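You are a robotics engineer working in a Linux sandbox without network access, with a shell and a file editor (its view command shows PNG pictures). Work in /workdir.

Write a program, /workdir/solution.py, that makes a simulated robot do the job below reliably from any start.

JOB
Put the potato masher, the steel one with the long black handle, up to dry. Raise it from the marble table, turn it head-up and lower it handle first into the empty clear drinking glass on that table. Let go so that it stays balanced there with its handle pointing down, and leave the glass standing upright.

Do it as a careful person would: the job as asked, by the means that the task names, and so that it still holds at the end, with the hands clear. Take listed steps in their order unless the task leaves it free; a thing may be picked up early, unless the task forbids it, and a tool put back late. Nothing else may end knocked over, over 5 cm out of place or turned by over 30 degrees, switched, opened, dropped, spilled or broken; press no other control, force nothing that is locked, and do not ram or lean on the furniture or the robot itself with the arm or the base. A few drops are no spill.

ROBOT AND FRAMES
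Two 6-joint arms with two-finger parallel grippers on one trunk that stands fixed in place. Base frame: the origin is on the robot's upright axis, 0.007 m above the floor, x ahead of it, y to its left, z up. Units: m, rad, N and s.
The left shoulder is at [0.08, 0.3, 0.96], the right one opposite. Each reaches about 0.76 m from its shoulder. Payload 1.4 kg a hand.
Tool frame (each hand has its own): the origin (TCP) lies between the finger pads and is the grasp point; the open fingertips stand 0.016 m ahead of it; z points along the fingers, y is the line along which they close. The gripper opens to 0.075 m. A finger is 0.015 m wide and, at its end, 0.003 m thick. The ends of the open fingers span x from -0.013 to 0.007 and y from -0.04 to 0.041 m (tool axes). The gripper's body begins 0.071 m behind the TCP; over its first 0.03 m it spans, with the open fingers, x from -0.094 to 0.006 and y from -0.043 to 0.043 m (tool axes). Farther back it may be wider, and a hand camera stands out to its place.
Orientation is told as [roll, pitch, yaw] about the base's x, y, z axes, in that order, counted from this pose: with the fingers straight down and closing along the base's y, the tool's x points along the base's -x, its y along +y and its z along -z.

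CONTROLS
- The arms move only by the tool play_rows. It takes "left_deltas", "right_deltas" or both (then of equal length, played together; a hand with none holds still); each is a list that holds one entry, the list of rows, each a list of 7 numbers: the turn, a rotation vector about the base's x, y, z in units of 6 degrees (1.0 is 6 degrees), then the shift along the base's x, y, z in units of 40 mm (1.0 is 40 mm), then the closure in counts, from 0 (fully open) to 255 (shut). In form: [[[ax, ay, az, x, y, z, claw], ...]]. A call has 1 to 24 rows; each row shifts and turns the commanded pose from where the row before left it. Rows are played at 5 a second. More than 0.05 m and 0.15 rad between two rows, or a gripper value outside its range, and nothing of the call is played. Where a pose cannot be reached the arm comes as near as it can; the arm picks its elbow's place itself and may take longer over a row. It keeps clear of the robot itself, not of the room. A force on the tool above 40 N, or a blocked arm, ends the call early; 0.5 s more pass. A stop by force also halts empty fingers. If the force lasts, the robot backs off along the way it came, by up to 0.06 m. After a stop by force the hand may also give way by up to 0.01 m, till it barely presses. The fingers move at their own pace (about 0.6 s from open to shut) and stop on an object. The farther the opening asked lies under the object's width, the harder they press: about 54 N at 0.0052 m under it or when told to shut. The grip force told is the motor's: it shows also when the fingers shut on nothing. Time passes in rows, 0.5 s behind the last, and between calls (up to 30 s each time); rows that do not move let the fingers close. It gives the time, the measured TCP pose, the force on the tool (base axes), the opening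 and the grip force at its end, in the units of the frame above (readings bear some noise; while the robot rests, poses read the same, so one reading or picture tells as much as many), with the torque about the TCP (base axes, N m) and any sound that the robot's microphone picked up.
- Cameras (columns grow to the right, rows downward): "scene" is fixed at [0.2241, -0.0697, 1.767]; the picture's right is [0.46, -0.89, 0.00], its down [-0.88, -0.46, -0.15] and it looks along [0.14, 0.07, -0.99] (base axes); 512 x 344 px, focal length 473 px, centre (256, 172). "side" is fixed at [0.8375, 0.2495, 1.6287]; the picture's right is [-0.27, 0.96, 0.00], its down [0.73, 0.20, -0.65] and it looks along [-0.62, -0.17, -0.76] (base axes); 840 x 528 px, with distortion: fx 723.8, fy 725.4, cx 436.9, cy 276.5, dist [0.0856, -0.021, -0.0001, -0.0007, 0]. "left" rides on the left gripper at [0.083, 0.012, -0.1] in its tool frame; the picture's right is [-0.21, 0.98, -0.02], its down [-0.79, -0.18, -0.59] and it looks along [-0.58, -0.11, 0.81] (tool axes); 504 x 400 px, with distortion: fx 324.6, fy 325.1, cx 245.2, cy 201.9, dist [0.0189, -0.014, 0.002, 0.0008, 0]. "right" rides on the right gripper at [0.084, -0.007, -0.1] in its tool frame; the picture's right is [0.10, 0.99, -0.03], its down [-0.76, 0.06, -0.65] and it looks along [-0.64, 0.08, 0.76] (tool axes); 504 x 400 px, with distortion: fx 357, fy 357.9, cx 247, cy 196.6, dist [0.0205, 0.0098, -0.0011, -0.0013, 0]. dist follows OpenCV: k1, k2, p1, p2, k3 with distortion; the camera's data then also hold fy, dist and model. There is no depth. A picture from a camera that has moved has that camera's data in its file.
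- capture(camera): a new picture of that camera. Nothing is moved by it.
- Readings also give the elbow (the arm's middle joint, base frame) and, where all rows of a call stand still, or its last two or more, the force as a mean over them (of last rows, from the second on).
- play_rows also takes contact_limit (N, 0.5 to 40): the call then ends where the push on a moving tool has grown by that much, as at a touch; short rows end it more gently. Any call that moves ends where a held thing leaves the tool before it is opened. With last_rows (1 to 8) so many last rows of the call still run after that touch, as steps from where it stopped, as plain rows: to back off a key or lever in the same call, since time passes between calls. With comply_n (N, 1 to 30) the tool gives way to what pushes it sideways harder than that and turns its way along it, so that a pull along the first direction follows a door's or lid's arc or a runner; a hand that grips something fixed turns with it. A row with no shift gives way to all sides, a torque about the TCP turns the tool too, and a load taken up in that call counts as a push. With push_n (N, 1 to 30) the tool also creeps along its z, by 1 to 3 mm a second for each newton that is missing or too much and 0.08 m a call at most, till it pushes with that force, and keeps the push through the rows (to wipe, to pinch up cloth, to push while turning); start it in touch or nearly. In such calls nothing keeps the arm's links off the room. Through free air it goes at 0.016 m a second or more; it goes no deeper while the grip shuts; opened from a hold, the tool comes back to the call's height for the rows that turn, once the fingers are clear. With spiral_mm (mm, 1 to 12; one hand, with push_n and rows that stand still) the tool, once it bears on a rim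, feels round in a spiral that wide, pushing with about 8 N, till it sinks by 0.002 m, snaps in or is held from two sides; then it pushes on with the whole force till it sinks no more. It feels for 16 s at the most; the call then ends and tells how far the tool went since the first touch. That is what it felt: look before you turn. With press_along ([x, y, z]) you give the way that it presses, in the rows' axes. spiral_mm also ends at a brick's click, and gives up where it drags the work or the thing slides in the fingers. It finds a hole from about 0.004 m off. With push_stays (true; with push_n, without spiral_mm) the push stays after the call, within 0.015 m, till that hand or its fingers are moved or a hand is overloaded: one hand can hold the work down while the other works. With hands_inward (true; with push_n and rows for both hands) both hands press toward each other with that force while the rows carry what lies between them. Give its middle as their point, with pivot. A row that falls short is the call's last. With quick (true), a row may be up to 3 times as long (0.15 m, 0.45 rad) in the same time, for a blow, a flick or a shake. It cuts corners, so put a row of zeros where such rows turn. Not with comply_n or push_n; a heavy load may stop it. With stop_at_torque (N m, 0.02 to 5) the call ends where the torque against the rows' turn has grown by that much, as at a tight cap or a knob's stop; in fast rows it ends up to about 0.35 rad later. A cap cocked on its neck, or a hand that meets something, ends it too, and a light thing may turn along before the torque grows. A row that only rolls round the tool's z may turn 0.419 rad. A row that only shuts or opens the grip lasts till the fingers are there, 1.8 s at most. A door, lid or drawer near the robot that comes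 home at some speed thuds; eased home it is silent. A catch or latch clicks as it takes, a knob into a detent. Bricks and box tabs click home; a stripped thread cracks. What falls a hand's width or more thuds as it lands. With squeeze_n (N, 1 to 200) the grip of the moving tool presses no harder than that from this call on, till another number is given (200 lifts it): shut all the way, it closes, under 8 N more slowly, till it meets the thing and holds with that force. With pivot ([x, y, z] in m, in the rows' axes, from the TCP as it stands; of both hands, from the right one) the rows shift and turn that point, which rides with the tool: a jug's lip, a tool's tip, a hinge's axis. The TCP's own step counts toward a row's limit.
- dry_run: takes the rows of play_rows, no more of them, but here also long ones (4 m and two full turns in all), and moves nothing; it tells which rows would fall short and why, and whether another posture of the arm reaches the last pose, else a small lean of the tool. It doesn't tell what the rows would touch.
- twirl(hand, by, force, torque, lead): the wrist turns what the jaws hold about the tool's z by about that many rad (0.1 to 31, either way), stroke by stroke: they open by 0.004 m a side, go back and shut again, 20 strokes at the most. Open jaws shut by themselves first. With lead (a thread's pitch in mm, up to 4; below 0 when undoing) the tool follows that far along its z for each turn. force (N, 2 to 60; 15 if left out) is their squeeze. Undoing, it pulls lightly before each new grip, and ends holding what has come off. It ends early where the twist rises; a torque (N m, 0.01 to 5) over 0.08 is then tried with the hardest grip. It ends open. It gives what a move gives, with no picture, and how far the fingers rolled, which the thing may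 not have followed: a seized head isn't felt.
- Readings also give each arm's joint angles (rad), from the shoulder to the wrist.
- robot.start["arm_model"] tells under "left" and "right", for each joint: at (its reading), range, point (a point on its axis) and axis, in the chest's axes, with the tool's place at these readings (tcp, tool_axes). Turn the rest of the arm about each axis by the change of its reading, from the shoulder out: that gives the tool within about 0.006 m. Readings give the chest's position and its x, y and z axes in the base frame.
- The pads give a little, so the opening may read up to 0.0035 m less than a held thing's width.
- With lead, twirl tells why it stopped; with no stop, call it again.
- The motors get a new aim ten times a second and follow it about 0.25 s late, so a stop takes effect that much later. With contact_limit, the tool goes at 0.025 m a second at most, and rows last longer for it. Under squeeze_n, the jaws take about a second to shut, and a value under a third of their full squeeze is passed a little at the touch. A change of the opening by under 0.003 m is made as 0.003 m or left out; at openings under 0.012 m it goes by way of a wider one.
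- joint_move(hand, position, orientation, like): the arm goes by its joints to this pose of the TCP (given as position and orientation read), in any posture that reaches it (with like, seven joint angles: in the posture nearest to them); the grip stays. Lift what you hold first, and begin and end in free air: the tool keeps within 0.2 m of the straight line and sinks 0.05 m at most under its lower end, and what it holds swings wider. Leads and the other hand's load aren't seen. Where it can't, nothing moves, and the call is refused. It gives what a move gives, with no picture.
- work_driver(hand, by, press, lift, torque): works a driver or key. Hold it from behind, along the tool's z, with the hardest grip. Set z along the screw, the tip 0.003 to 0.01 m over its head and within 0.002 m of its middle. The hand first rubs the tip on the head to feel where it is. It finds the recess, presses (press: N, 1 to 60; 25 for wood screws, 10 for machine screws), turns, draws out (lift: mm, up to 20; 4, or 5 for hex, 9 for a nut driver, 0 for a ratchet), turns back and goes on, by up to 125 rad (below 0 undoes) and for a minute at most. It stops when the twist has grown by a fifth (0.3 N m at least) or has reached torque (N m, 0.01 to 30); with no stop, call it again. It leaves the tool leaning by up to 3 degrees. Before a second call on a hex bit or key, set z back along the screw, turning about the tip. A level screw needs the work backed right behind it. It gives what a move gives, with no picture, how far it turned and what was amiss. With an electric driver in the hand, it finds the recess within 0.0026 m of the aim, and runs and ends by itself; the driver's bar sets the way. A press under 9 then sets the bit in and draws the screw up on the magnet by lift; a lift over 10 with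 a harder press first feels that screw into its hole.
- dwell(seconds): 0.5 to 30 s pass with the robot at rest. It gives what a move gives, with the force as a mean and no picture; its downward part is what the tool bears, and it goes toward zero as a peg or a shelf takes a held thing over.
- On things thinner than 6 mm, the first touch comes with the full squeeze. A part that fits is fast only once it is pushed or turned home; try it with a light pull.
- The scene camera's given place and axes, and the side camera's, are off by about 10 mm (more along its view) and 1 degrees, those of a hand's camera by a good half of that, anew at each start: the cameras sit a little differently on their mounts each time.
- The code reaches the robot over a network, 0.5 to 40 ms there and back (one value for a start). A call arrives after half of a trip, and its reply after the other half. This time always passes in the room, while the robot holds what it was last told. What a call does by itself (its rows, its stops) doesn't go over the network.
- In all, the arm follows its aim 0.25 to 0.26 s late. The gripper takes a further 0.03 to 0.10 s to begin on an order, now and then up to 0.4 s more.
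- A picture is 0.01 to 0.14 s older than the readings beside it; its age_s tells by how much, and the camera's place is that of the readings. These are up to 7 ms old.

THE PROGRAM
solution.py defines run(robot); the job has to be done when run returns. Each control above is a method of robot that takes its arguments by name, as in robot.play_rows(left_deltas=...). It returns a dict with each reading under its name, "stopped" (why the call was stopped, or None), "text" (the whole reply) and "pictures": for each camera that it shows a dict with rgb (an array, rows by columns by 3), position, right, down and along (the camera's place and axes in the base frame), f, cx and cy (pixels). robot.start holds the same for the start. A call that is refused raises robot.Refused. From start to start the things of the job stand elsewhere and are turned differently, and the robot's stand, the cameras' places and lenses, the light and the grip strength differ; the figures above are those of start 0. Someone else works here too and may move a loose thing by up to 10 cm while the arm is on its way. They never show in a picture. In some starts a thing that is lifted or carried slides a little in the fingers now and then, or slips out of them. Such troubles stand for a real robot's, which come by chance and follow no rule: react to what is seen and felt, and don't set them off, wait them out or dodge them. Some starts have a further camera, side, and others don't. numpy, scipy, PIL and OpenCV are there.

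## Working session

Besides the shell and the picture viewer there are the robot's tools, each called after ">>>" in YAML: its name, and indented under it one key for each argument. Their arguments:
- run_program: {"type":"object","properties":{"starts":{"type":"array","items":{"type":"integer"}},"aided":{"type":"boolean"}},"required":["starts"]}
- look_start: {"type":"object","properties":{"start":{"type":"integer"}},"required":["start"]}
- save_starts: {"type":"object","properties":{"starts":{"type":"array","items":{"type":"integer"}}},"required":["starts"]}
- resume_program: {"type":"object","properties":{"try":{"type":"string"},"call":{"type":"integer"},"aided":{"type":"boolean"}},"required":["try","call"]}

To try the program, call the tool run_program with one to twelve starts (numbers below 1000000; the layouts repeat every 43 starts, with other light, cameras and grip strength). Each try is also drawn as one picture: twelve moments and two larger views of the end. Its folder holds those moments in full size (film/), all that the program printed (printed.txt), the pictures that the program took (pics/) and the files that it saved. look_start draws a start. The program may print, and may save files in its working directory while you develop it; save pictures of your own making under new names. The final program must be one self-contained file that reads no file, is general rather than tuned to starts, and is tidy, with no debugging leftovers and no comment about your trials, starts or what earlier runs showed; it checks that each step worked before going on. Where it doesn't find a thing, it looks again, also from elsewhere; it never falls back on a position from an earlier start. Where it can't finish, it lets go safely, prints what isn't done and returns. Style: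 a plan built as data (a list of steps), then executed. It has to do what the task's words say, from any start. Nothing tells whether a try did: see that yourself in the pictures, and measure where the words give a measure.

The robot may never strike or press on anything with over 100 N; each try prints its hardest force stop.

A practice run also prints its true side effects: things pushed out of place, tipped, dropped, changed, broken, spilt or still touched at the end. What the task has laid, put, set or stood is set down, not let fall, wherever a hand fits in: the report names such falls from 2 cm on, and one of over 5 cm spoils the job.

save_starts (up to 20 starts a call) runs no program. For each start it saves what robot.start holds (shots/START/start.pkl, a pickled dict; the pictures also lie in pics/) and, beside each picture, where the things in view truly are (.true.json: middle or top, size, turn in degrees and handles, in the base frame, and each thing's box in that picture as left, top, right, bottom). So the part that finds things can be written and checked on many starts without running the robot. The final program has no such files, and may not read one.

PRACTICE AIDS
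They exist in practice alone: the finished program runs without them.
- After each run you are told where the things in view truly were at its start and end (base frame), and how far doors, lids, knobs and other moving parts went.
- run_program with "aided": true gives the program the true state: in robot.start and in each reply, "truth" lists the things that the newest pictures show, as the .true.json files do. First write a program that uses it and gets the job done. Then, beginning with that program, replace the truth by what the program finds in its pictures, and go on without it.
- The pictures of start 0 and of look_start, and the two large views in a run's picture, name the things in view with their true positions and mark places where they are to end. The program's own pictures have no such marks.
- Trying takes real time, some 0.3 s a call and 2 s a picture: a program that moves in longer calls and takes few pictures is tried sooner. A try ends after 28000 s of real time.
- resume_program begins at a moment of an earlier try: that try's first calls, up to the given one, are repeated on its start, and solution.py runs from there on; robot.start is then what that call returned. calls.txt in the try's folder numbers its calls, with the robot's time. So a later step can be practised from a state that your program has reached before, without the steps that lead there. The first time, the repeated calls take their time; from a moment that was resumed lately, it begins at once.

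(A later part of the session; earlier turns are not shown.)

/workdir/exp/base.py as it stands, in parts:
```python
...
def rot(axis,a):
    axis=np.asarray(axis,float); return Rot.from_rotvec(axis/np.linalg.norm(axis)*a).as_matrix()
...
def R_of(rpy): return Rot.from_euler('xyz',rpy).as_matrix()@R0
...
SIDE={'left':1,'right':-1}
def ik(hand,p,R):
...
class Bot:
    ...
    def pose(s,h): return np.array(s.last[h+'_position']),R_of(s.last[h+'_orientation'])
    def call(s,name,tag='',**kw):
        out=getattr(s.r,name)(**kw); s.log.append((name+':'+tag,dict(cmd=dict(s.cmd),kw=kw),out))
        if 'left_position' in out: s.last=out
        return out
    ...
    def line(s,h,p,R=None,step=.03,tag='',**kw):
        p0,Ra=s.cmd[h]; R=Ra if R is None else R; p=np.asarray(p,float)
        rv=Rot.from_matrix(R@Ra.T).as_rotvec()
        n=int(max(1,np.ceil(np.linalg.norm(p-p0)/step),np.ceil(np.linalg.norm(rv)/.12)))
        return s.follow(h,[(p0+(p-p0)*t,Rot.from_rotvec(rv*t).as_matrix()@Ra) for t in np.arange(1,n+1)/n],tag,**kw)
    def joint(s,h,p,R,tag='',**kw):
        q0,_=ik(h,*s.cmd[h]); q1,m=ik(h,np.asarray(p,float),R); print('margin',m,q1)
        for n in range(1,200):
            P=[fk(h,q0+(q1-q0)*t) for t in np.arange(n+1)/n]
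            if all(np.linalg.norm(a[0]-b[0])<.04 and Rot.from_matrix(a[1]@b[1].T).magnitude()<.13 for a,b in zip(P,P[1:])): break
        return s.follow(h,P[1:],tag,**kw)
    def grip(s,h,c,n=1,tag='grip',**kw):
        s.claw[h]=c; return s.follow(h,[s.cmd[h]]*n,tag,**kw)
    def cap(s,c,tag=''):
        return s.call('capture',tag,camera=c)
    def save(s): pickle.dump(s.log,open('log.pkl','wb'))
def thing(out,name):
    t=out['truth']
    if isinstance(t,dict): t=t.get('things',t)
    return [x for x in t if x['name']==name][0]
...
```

```bash
cd /workdir; ls -R runs/003_start0 | head -80; cat runs/003_start0/printed.txt | cut -c1-260 | head -100
```

```text
runs/003_start0:
calls.txt
film
film.png
log.pkl
pics
printed.txt
solution.py

runs/003_start0/film:
00_0s.png
01_5s.png
02_5s.png
03_11s.png
04_17s.png
05_19s.png
06_19s.png
07_26s.png
08_35s.png
09_37s.png
10_37s.png
11_37s.png

runs/003_start0/pics:
000_left.json
000_left.png
000_right.json
000_right.png
000_scene.json
000_scene.png
000_side.json
000_side.png
003_left.json
003_left.png
006_left.json
006_left.png
008_left.json
008_left.png
010_left.json
010_left.png
014_left.json
014_left.png
016_left.json
016_left.png
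020_left.json
020_left.png
022_scene.json
022_scene.png
024_right.json
024_right.png
027_right.json
027_right.png
029_right.json
029_right.png
030_side.json
030_side.png
031_left.json
031_left.png
034_right.json
034_right.png
036_right.json
036_right.png
037_side.json
037_side.png
038_scene.json
038_scene.png
<class 'list'> [{'name': 'potato masher', 'centre': [0.409, 0.219, 0.765], 'size': [0.259, 0.08, 0.04], 'yaw': -93.0, 'tilt': 4, 'foot_top_z': [0.737, 0.793], 'handles': [[0.41, 0.252, 0.763]]}, {'name': 'juice glass', 'centre': [0.416, -0.058, 0.805], 'size':
up left t 1.0 p [0.3953 0.2985 0.9299] err [-0.9 -0.7 -4.8] [ 0.0103  0.8594 -0.2292] F [-3.6, 0.3, -2.9] w 0.075 0.1 []
clock: 1.0
left_position: [0.3953, 0.2985, 0.9299]
left_orientation: [0.005, 0.017, -0.014]
left_contact_force: [-3.6, 0.3, -2.9]
left_ft_torque: [-0.05, -0.02, -0.02]
left_width: 0.075
left_finger_force: 0.1
left_joint angles: [0.009, 0.442, 0.0, 1.484, 1.232, 1.576, -0.005]
left_elbow: [0.193, 0.299, 1.1991]
right_position: [0.3933, -0.302, 0.8841]
right_orientation: [-0.007, 0.016, 0.004]
right_contact_force: [-0.3, 0.2, -0.8]
right_ft_torque: [0.02, 0.03, 0.01]
right_width: 0.075
right_finger_force: 0.0
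right_joint angles: [-0.002, 0.469, 0.0, 1.63, 1.058, 1.578, -0.005]
right_elbow: [0.199, -0.3, 1.1959]
left joints allow a turn about the tool's z of: [2.094, -2.094]
chest position: [-0.0001, 0.0, 0.9601]
chest axes: [[1.0, 0.0, 0.0], [0.0, 1.0, 0.0], [0.0, 0.0, 1.0]]
dict_keys(['stopped', 'text', 'clock', 'left_position', 'left_orientation', 'left_contact_force', 'left_ft_torque', 'left_width', 'left_finger_force', 'left_joint angles', 'left_elbow', 'right_position', 'right_orientation', 'right_contact_force', 'right_ft_to
margin 0.3834843945858999 [-0.3644  0.4147  1.6067  1.1525  0.0996  1.2572]
hover left t 4.1 p [0.4097 0.2295 0.9119] err [ 0.1779  0.538  -2.4024] [0.043  0.5684 0.6419] F [0.7, -0.5, -1.0] w 0.075 0.1 []
taken dict_keys(['stopped', 'text', 'taken', 'truth', 'pictures'])
low left t 5.4 p [0.4106 0.228  0.8283] err [ 1.0779 -0.962   3.9976] [-0.289  -0.3857  0.5409] F [0.0, 0.3, 1.9] w 0.075 0.0 []
lower left t 6.3 p [0.4116 0.2288 0.7886] err [ 2.0779 -0.162   4.2976] [-0.3458 -0.3834  0.6557] F [0.4, -0.2, 2.1] w 0.075 0.1 []
STOP stopped in row 8 (left hand): the force on the tool changed by as much as was asked; the commanded pose now lies on the row's line, as far along as the tool got
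touch left t 8.5 p [0.4091 0.2286 0.7712] err [0. 0. 0.] [0. 0. 0.] F [-1.4, 0.9, 0.5] w 0.075 0.1 []
clock: 8.5
left_position: [0.4091, 0.2286, 0.7712]
left_orientation: [-0.002, 0.105, -1.618]
left_contact_force: [-1.4, 0.9, 0.5]
left_ft_torque: [-0.03, 0.03, 0.03]
left_width: 0.075
left_finger_force: 0.1
left_joint angles: [0.365, 0.658, 0.0, 1.855, 0.663, 1.67, -1.25]
left_elbow: [0.2289, 0.2351, 1.1689]
right_position: [0.3933, -0.302, 0.8841]
right_orientation: [-0.007, 0.016, 0.004]
right_contact_force: [0.2, -0.2, 0.1]
right_ft_torque: [0.0, -0.04, -0.01]
right_width: 0.075
right_finger_force: 0.0
right_joint angles: [-0.002, 0.469, 0.0, 1.63, 1.058, 1.578, -0.005]
right_elbow: [0.199, -0.3, 1.1959]
left joints allow a turn about the tool's z of: [0.698, -3.491]
chest position: [-0.0001, 0.0, 0.9601]
chest axes: [[1.0, 0.0, 0.0], [0.0, 1.0, 0.0], [0.0, 0.0, 1.0]]
stopped in row 8 (left hand): the force on the tool changed by as much as was asked; the commanded pose now lies on the row's line, as far along as the tool got
back left t 9.2 p [0.4092 0.2284 0.7713] err [ 0.1 -0.2 -2.9] [0. 0. 0.] F [1.8, -0.2, -0.4] w 0.075 0.0 []
grip left t 10.8 p [0.4086 0.2288 0.7713] err [-0.5  0.2 -2.9] [ 0.0655  0.168  -0.0965] F [-1.8, 0.6, -0.4] w 0.0177 53.9 []
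lift left t 12.5 p [0.4056 0.231  0.8445] err [-3.5  2.4 -9.7] [ 0.3342  0.953  -0.182 ] F [-0.6, 0.1, -3.3] w 0.0174 53.6 []
{'name': 'potato masher', 'centre': [0.406, 0.221, 0.833], 'size': [0.259, 0.08, 0.04], 'yaw': -94.0, 'tilt': 2, 'foot_top_z': [0.809, 0.857], 'handles': [[0.408, 0.254, 0.833]]}
STOP stopped in row 3 (left hand): the held thing left the tool; the commanded pose is now the measured one
lift left t 13.4 p [0.4069 0.2307 0.8927] err [0. 0. 0.] [0. 0. 0.] F [-0.3, 0.2, -2.8] w 0.0 39.2 []
margin 0.5016429005805967 [-0.7882 -0.2581  2.5524 -0.5489  0.     -0.    ]
upright left t 16.9 p [0.3475 0.0151 1.0117] err [ 2.0123  2.1915 -1.3   ] [0.5752 0.3355 0.2831] F [4.6, -3.1, 1.4] w 0.0 39.5 []
{'name': 'potato masher', 'centre': [0.406, 0.219, 0.765], 'size': [0.259, 0.08, 0.04], 'yaw': -98.0, 'tilt': 4, 'foot_top_z': [0.737, 0.793], 'handles': [[0.411, 0.252, 0.763]]}
over left t 18.7 p [ 0.4147 -0.0541  1.0117] err [-1.3  3.9 -1.3] [0.3355 0.0884 0.1108] F [-4.1, 2.9, 0.1] w 0.0 39.8 []
{'name': 'potato masher', 'centre': [0.406, 0.219, 0.765], 'size': [0.259, 0.08, 0.04], 'yaw': -98.0, 'tilt': 4, 'foot_top_z': [0.737, 0.793], 'handles': [[0.411, 0.252, 0.763]]}
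0.8836589120118057 [ 0.3503 -0.1785  0.9721]
margin 0.8836589120118057 [ 0.6408 -0.209   2.1703  0.6436 -0.267  -0.8644]
look right t 21.8 p [ 0.3504 -0.1773  0.9715] err [ 0.0978  1.181  -0.5856] [ 0.196   0.2715 -0.1088] F [2.2, 0.8, 1.8] w 0.075 0.0 []
{'name': 'potato masher', 'centre': [0.406, 0.219, 0.765], 'size': [0.259, 0.08, 0.04], 'yaw': -98.0, 'tilt': 4, 'foot_top_z': [0.737, 0.793], 'handles': [[0.411, 0.252, 0.763]]}
in left t 25.5 p [ 0.4165 -0.0583  0.9379] err [ 0.5 -0.3  4.9] [-0.043  -0.2623 -0.0595] F [-1.2, 2.4, 2.8] w 0.0 39.4 []
{'name': 'potato masher', 'centre': [0.406, 0.219, 0.765], 'size': [0.259, 0.08, 0.04], 'yaw': -98.0, 'tilt': 4, 'foot_top_z': [0.737, 0.793], 'handles': [[0.411, 0.252, 0.763]]}
in left t 29.0 p [ 0.4164 -0.0578  0.8659] err [0.4 0.2 2.9] [ 0.1084 -0.0889  0.0565] F [-0.3, -0.1, 2.2] w 0.0 39.0 []
clock: 29.0
left_position: [0.4164, -0.0578, 0.8659]
left_orientation: [0.014, -1.396, -0.801]
left_contact_force: [-0.3, -0.1, 2.2]
left_ft_torque: [0.08, 0.04, 0.01]
left_width: 0.0
left_finger_force: 39.0
left_joint angles: [0.787, 0.593, 0.0, 2.346, -1.194, 1.573, -0.002]
left_elbow: [0.178, 0.181, 1.1792]
right_position: [0.3504, -0.1773, 0.9715]
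right_orientation: [-0.569, -0.163, 1.476]
right_contact_force: [1.5, 0.8, 1.1]
right_ft_torque: [0.04, 0.07, -0.01]
right_width: 0.075
right_finger_force: 0.1
right_joint angles: [0.642, -0.202, 0.0, 2.164, 0.648, 1.834, -0.859]
right_elbow: [0.0331, -0.32, 1.2189]
left joints allow a turn about the tool's z of: [1.92, -1.92]
chest position: [-0.0001, 0.0, 0.9601]
chest axes: [[1.0, 0.0, 0.0], [0.0, 1.0, 0.0], [0.0, 0.0, 1.0]]
{'name': 'potato masher', 'centre': [0.406, 0.219, 0.765], 'size': [0.259, 0.08, 0.04], 'yaw': -98.0, 'tilt': 4, 'foot_top_z': [0.737, 0.793], 'handles': [[0.411, 0.252, 0.763]]}
grip left t 35.0 p [ 0.4156 -0.0589  0.8657] err [-0.4 -0.9  2.7] [-0.4188 -0.0492 -0.195 ] F [-0.3, 0.7, 2.5] w 0.0546 0.1 []
{'name': 'potato masher', 'centre': [0.406, 0.219, 0.765], 'size': [0.259, 0.08, 0.04], 'yaw': -98.0, 'tilt': 4, 'foot_top_z': [0.737, 0.793], 'handles': [[0.411, 0.252, 0.763]]}
back left t 37.3 p [ 0.3588 -0.0008  0.8661] err [ -1.6471   1.335  -10.7919] [ 1.0324  1.3368 -0.0266] F [1.8, -2.4, -4.6] w 0.0546 0.1 []
{'name': 'potato masher', 'centre': [0.406, 0.219, 0.765], 'size': [0.259, 0.08, 0.04], 'yaw': -98.0, 'tilt': 4, 'foot_top_z': [0.737, 0.793], 'handles': [[0.411, 0.252, 0.763]]} {'name': 'juice glass', 'centre': [0.359, -0.001, 0.806], 'size': [0.072, 0.068, 
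```

View /workdir/runs/003_start0/film.png

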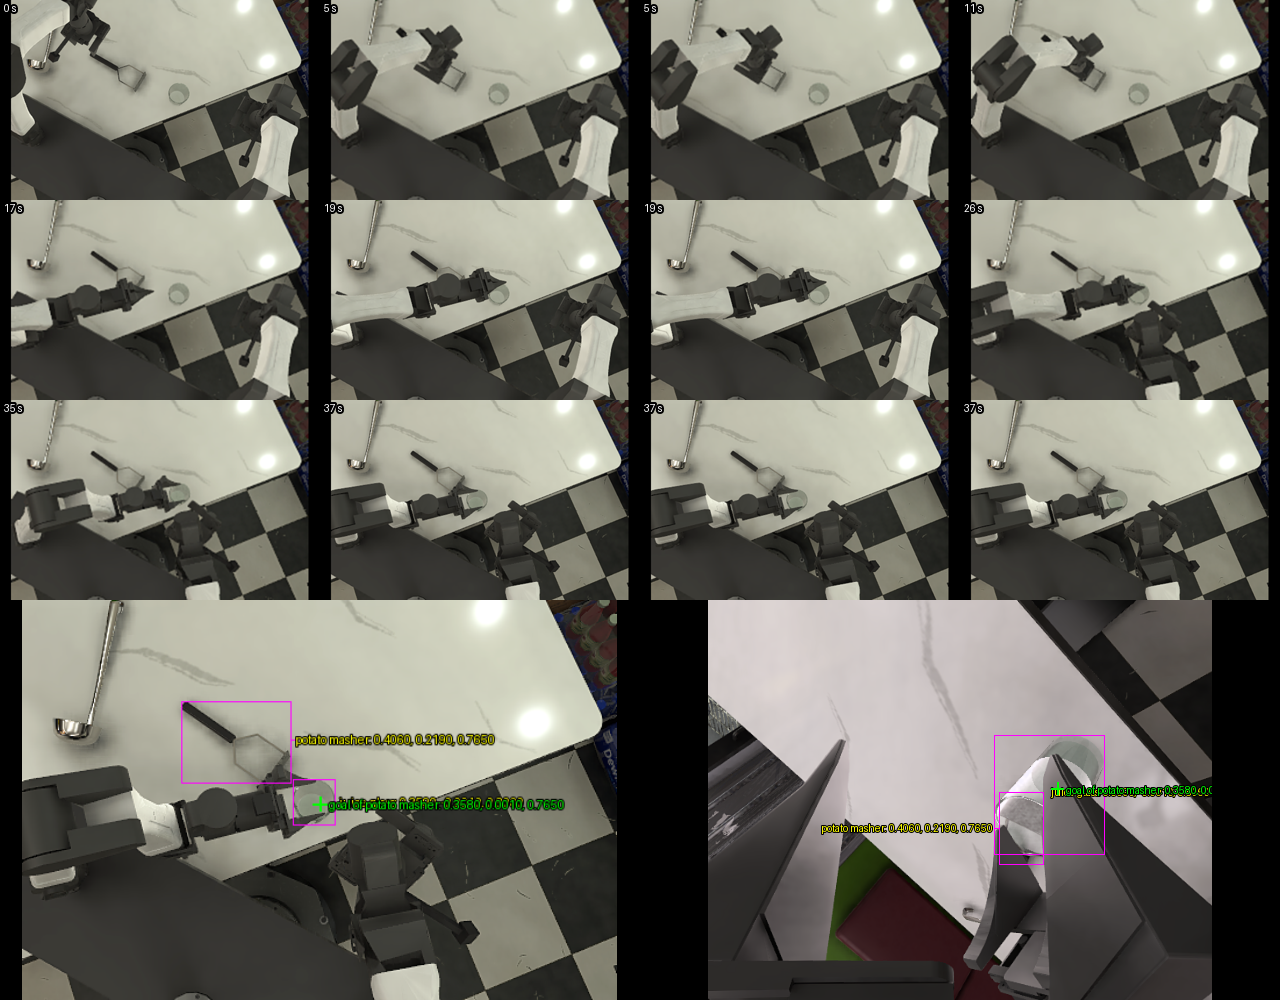

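```bash
cd /workdir; cat > mont.py <<'E'
import sys,cv2,numpy as np,os
out=sys.argv[1]; n=int(sys.argv[2]); ims=[]
for f in sys.argv[3:]:
    im=cv2.imread(f); s=min(504/im.shape[1],400/im.shape[0]); im=cv2.resize(im,None,fx=s,fy=s,interpolation=cv2.INTER_AREA)
    c=np.zeros((400,504,3),np.uint8); c[:im.shape[0],:im.shape[1]]=im[:400,:504]; cv2.putText(c,os.path.basename(f)[:-4],(5,20),0,0.6,(0,0,255),2); ims.append(c)
while len(ims)%n: ims.append(np.zeros_like(ims[0]))
cv2.imwrite(out,np.vstack([np.hstack(ims[k:k+n]) for k in range(0,len(ims),n)]))
E
cd runs/003_start0/pics; python3 /workdir/mont.py /workdir/tmp/a.png 3 003_left.png 006_left.png 008_left.png 010_left.png 014_left.png 016_left.png 024_right.png 027_right.png 030_side.png; cat ../calls.txt | cut -c1-150 | head -20
```

```text
1 1.0 s play_rows
2 4.1 s play_rows
3 4.1 s capture
4 5.4 s play_rows
5 5.4 s capture
6 6.3 s play_rows
7 6.3 s capture
8 8.5 s play_rows
9 8.5 s capture
10 9.2 s play_rows
11 10.8 s play_rows
12 10.8 s capture
13 12.5 s play_rows
14 12.5 s capture
15 13.4 s play_rows
16 16.9 s play_rows
17 16.9 s capture
18 18.7 s play_rows
19 18.7 s capture
20 21.8 s play_rows
```

View /workdir/tmp/a.png

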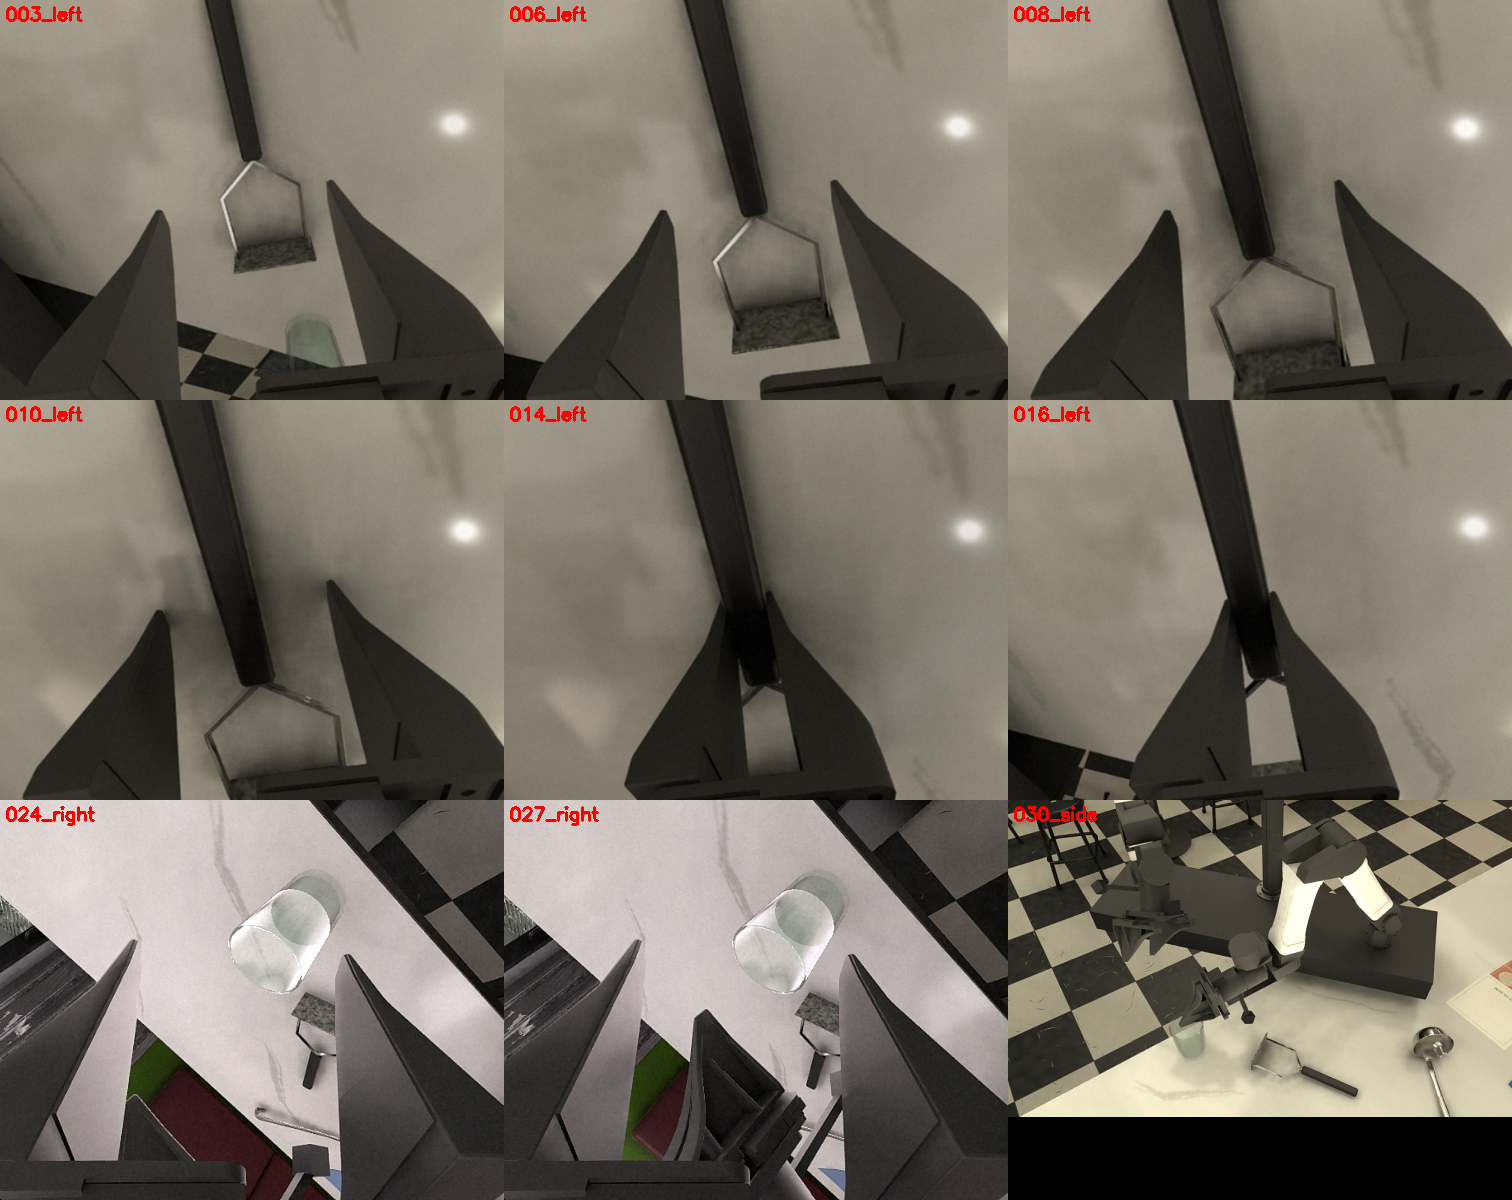

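```bash
cd /workdir; cat > cam.py <<'E'
import numpy as np, cv2
class Cam:
    def __init__(s,pic):
        s.rgb=pic['rgb']; s.pos=np.array(pic['position'],float)
        u,_,v=np.linalg.svd(np.array([pic['right'],pic['down'],pic['along']],float)); s.R=u@v
        s.f=np.array([pic['f'],pic.get('fy',pic['f'])]); s.c=np.array([pic['cx'],pic['cy']]); s.d=np.array(pic.get('dist',np.zeros(5)),float)
    def project(s,P):
        q=(np.asarray(P)-s.pos)@s.R.T; z=np.maximum(q[...,2],1e-3); x=q[...,0]/z; y=q[...,1]/z
        r2=np.minimum(x*x+y*y,2); k1,k2,p1,p2,k3=s.d; k=1+r2*(k1+r2*(k2+r2*k3))
        return np.stack([x*k+2*p1*x*y+p2*(r2+2*x*x),y*k+p1*(r2+2*y*y)+2*p2*x*y],-1)*s.f+s.c-0.5
    def ray(s,uv):
        K=np.array([[s.f[0],0,s.c[0]-.5],[0,s.f[1],s.c[1]-.5],[0,0,1]])
        n=cv2.undistortPoints(np.asarray(uv,float).reshape(-1,1,2),K,s.d).reshape(-1,2)
        return np.c_[n,np.ones(len(n))]@s.R
    def hit(s,uv,z):
        r=s.ray(uv); return s.pos+r*((z-s.pos[2])/r[:,2])[:,None]
    def warp(s,P):
        uv=s.project(P).astype(np.float32); return cv2.remap(s.rgb,uv[...,0],uv[...,1],cv2.INTER_CUBIC)
E
python3 - <<'E'
import pickle,numpy as np,cv2,json,sys
sys.path.insert(0,'exp')
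from cam import Cam
from base import rot,rad,Z,Y
# rectified masher in its own plane, from scene pictures and hand pictures
tiles=[]
def rect(pic,m):
    M=rot(Z,rad(m['yaw']))@rot(Y,-rad(4)); c=np.array(m['centre'])
    a,b=np.meshgrid(np.arange(-.17,.17,.00025),np.arange(.07,-.07,-.00025))
    im=Cam(pic).warp(c+a[...,None]*M[:,0]+b[...,None]*M[:,1])[:,:,::-1].copy()
    for k in range(0,im.shape[1],40): cv2.line(im,(k,0),(k,12 if k%200 else 30),(0,0,255))
    for k in range(0,im.shape[0],40): cv2.line(im,(0,k),(12,k),(0,0,255))
    return im
log=pickle.load(open('runs/003_start0/log.pkl','rb'))
caps=[o for n,_,o in log if n.startswith('capture')]
m=[t for t in log[0][2]['truth'] if t['name']=='potato masher'][0]
tiles=[rect(caps[0]['pictures']['left'],m)]
d=pickle.load(open('shots/23/start.pkl','rb')); m=json.load(open('shots/23/pics/000_side.true.json'))['things'][0]
tiles.append(rect(d['pictures']['side'],m))
cv2.imwrite('tmp/a.png',np.vstack(tiles))
# trunk top view
d=pickle.load(open('shots/15/start.pkl','rb'))
ims=[]
for i,c in((15,'scene'),(0,'side'),(4,'side')):
    d=pickle.load(open(f'shots/{i}/start.pkl','rb'))
    y,x=np.meshgrid(np.arange(.5,-.5,-.001),np.arange(.35,-.15,-.001))
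    im=Cam(d['pictures'][c]).warp(np.stack([x,y,x*0+.893],-1))[:,:,::-1].copy(); im=np.clip(im*1.6,0,255).astype(np.uint8)
    for k in range(0,1000,100): cv2.line(im,(k,0),(k,500),(0,0,255))
    for k in range(50,500,100): cv2.line(im,(0,k),(1000,k),(0,0,255))
    ims.append(im)
cv2.imwrite('tmp/b.png',np.vstack(ims))
E
```

```text
(no output)
```

View /workdir/tmp/a.png

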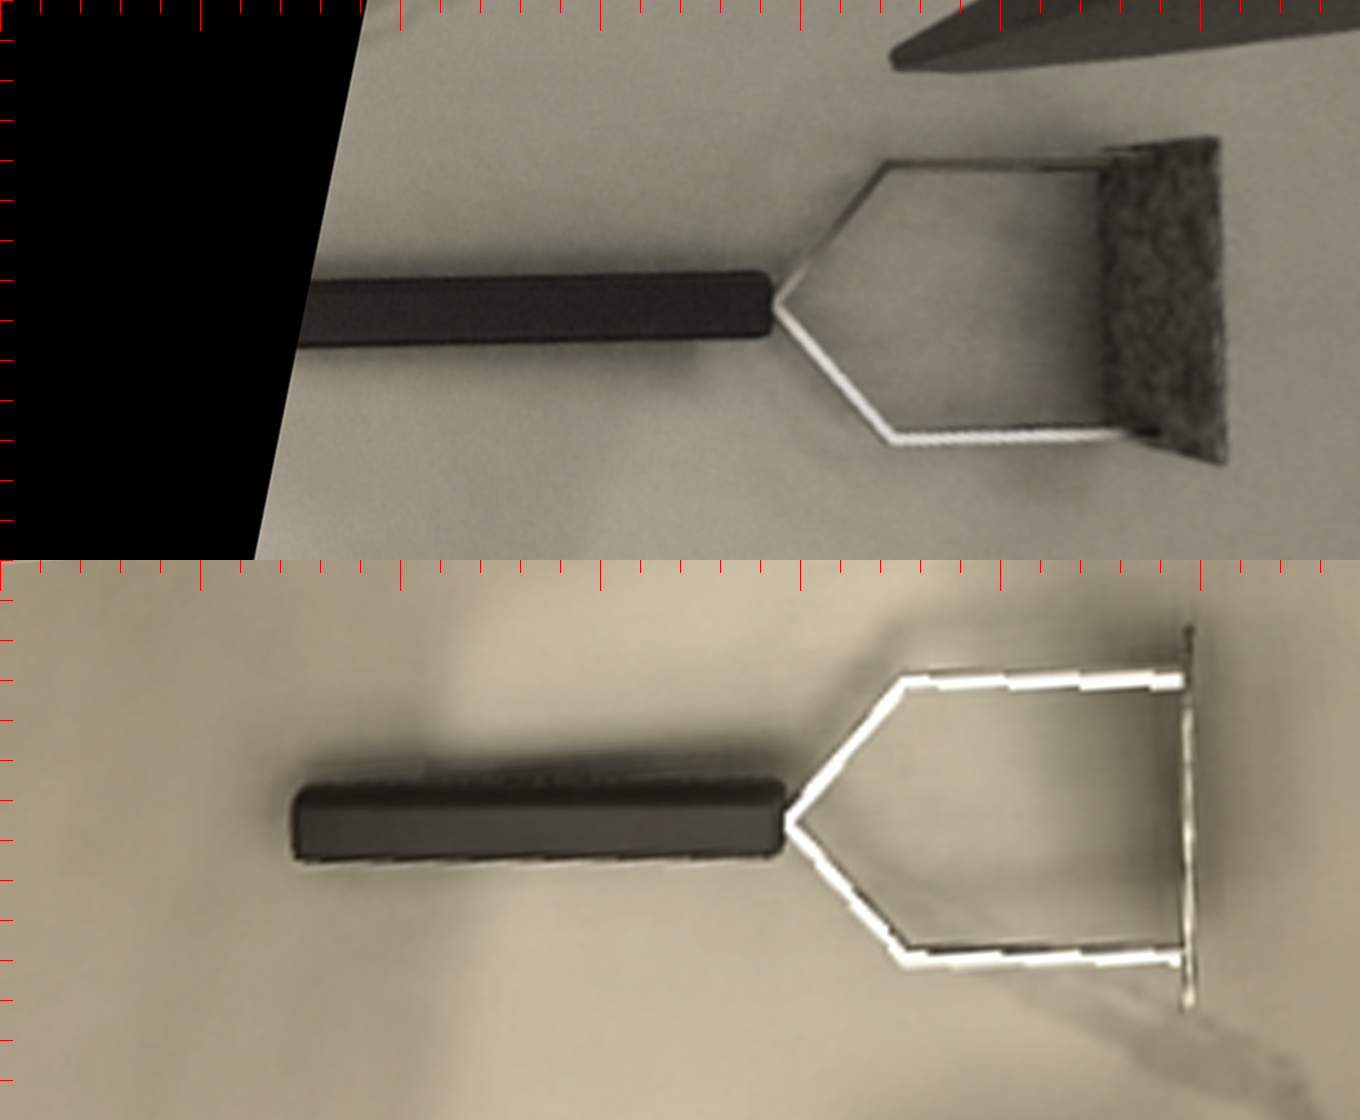

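View /workdir/tmp/b.png

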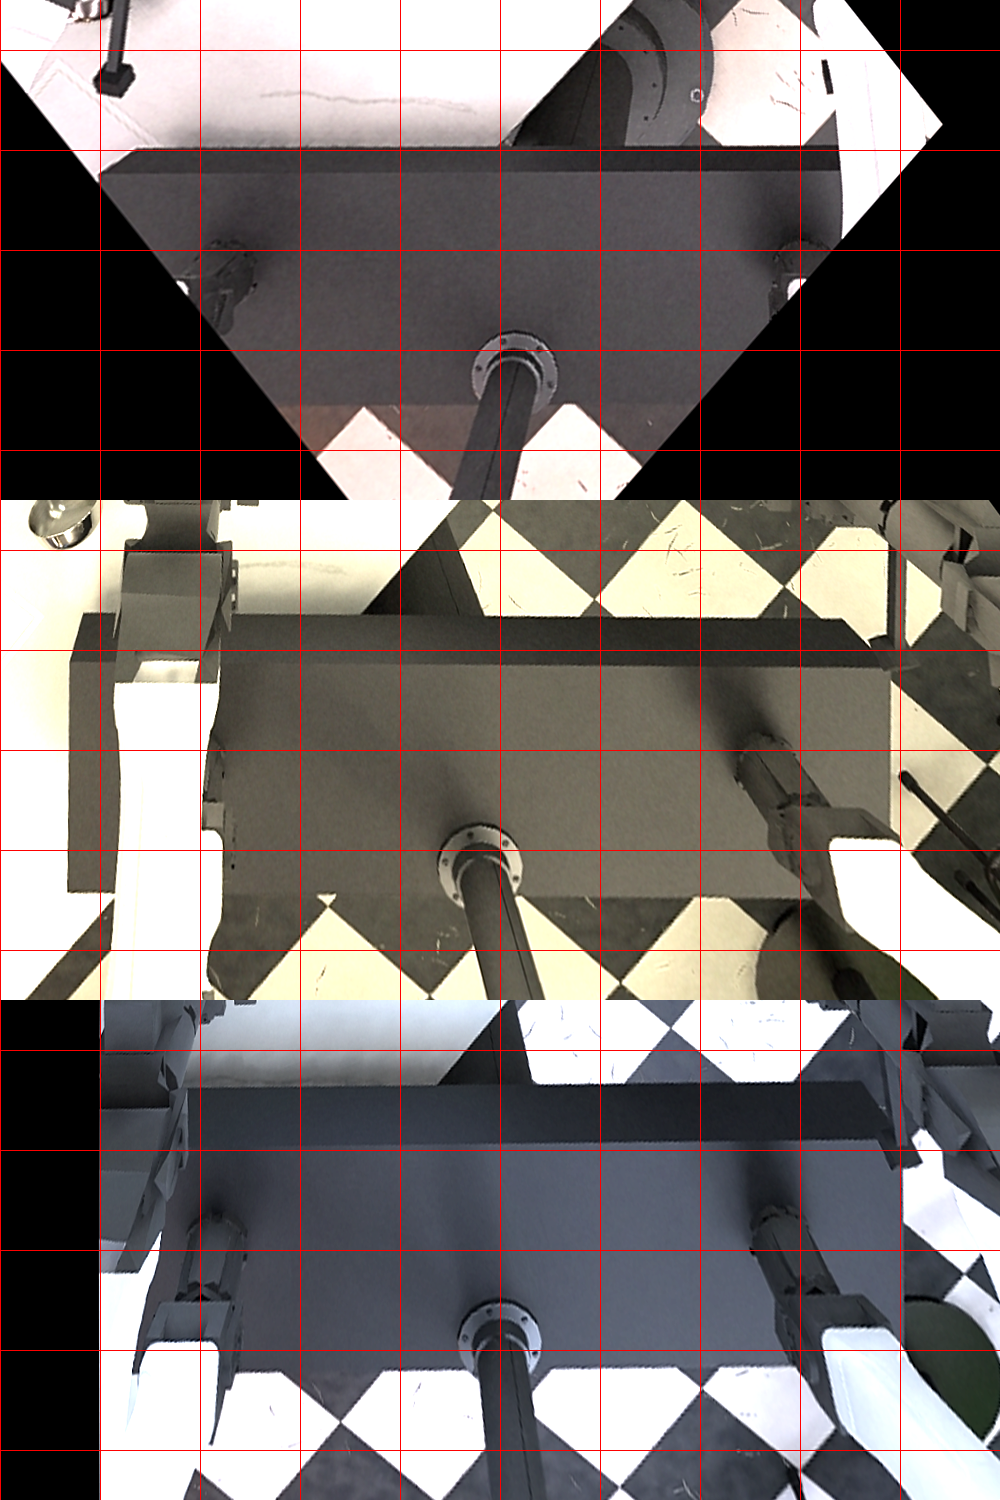

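```bash
cd /workdir; cat > exp/e2.py <<'E'
def mframe(m):
    c=np.array(m['centre']); a=c-np.array(m['handles'][0]); return c,a/np.linalg.norm(a)
def GP(tau,sign):
    z=rot(X,tau)@-Z; y=sign*X
    return np.array([np.cross(y,z),y,z]).T
def look2(start,hand,target,dist,elev,az,row=110):
    c=start['pictures'][hand]; p=np.array(start[hand+'_position']); R=R_of(start[hand+'_orientation'])
    Rc=R.T@np.array([c['right'],c['down'],c['along']]).T@rot(X,np.arctan((c['cy']-row)/c['f'])); pc=R.T@(c['position']-p)
    along=np.array([np.cos(elev)*np.cos(az),np.cos(elev)*np.sin(az),-np.sin(elev)])
    best=None
    for roll in rad(np.arange(0,360,10)):
        r=np.cross(along,Z); r/=np.linalg.norm(r); r=rot(along,roll)@r
        Rt=np.array([r,np.cross(along,r),along]).T@Rc.T
        u,_,v=np.linalg.svd(Rt); Rt=u@v
        pt=target-along*dist-Rt@pc
        m=min(ik(hand,pt,Rt)[1],.3)-.05*abs(roll-np.pi)
        if best is None or m>best[0]: best=(m,pt,Rt)
    return best
def run(robot):
    b=Bot(robot)
    try:
        m=thing(robot.start,'potato masher'); g=thing(robot.start,'juice glass'); zt=g['foot_top_z'][0]
        M=rot(Z,rad(m['yaw']))@rot(Y,-rad(4)); pg=np.array(m['centre'])+M@[.128,0,0.003]
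        gc=np.array([*g['centre'][:2],zt]); opts=[]
        for h in SIDE:
            az=np.arctan2(gc[1]-.3*SIDE[h],gc[0]-.06)
            for sign in(1,-1):
                for tau in rad(np.arange(-30,31,10)):
                    Gm=GP(tau,sign); R=M@Gm
                    Rp=rot(Z,az+tau)@rot(Y,-np.pi/2)@Gm
                    Rp=rot(Z,az-np.arctan2(Rp[1,2],Rp[0,2]))@Rp
                    mm=min(ik(h,pg,R)[1],ik(h,pg-.1*R[:,2],R)[1],ik(h,gc+[0,0,.36],Rp)[1],ik(h,gc+[0,0,.23],Rp)[1])
                    opts.append((min(mm,.25)-.1*abs(tau),h,sign,tau,R,Rp,az))
        sc,h,sign,tau,R,Rp,az=max(opts,key=lambda o:o[0]); print(sc,h,sign,tau)
        o_=[k for k in SIDE if k!=h][0]
        b.line(h,b.cmd[h][0]+[0,0,.07],tag='up')
        b.joint(h,pg-.12*R[:,2],R,tag='hover'); b.cap(h)
        b.line(h,pg-.05*R[:,2],tag='low'); b.cap(h)
        b.line(h,pg,step=.01,tag='down',contact_limit=8); b.cap(h)
        b.grip(h,255,3); b.cap(h)
        out=b.line(h,b.cmd[h][0]+[0,0,.06],step=.015,tag='lift'); o=b.cap(h); print(thing(o,'potato masher'))
        if out['stopped']: return
        out=b.line(h,b.cmd[h][0]+[0,0,.16],step=.02,tag='lift')
        if out['stopped']: return
        rd=np.array([np.cos(az),np.sin(az),0])
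        out=b.joint(h,gc+[0,0,.36]-.08*rd,Rp,tag='upright'); o=b.cap(h); print(thing(o,'potato masher'))
        if out['stopped']: return
        out=b.line(h,gc+[0,0,.36],step=.02,tag='over'); o=b.cap('scene'); print(thing(o,'potato masher'))
        if out['stopped']: return
        az2=np.arctan2(gc[1]-.3*SIDE[o_],gc[0]-.06)
        b.line(o_,b.cmd[o_][0]+[0,0,.07],tag='up')
        for da,el in((15,40),(-15,40)):
            mm,pl,Rl=look2(robot.start,o_,gc+[0,0,.11],.33,rad(el),az2-SIDE[o_]*rad(da+10)); print(mm,pl)
            b.joint(o_,pl,Rl,tag='look'); o=b.cap(o_); mt=thing(o,'potato masher'); print(mt)
        def butt(o):
            c,a=mframe(thing(o,'potato masher')); p,Rr=b.pose(h); print('axis',a,'read',Rr[:,1]*sign,'butt-glass',c-.097*a-gc,'tcp est err',c+.128*a-p); return c-.097*a
        e=gc-butt(o); e[2]=0
        b.line(h,b.cmd[h][0]+e+[0,0,-.06],step=.01,tag='in',contact_limit=8); o=b.cap(o_); e=gc-butt(o); e[2]=0
        out=b.line(h,b.cmd[h][0]+e+[0,0,-.09],step=.005,tag='in',contact_limit=5); o=b.cap(o_); butt(o); b.cap('side'); b.cap(h); b.cap('scene')
        b.grip(h,100,3); o=b.cap(o_); print(thing(o,'potato masher'),thing(o,'juice glass'))
        b.line(h,b.cmd[h][0]-.10*Rp[:,2],step=.01,tag='back'); b.call('dwell',seconds=2); o=b.cap(o_); print(thing(o,'potato masher'),thing(o,'juice glass'));b.cap('side'); b.cap('scene'); b.cap(h)
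    finally: b.save()
E
cat exp/base.py exp/e2.py > solution.py
```

```text
(no output)
```

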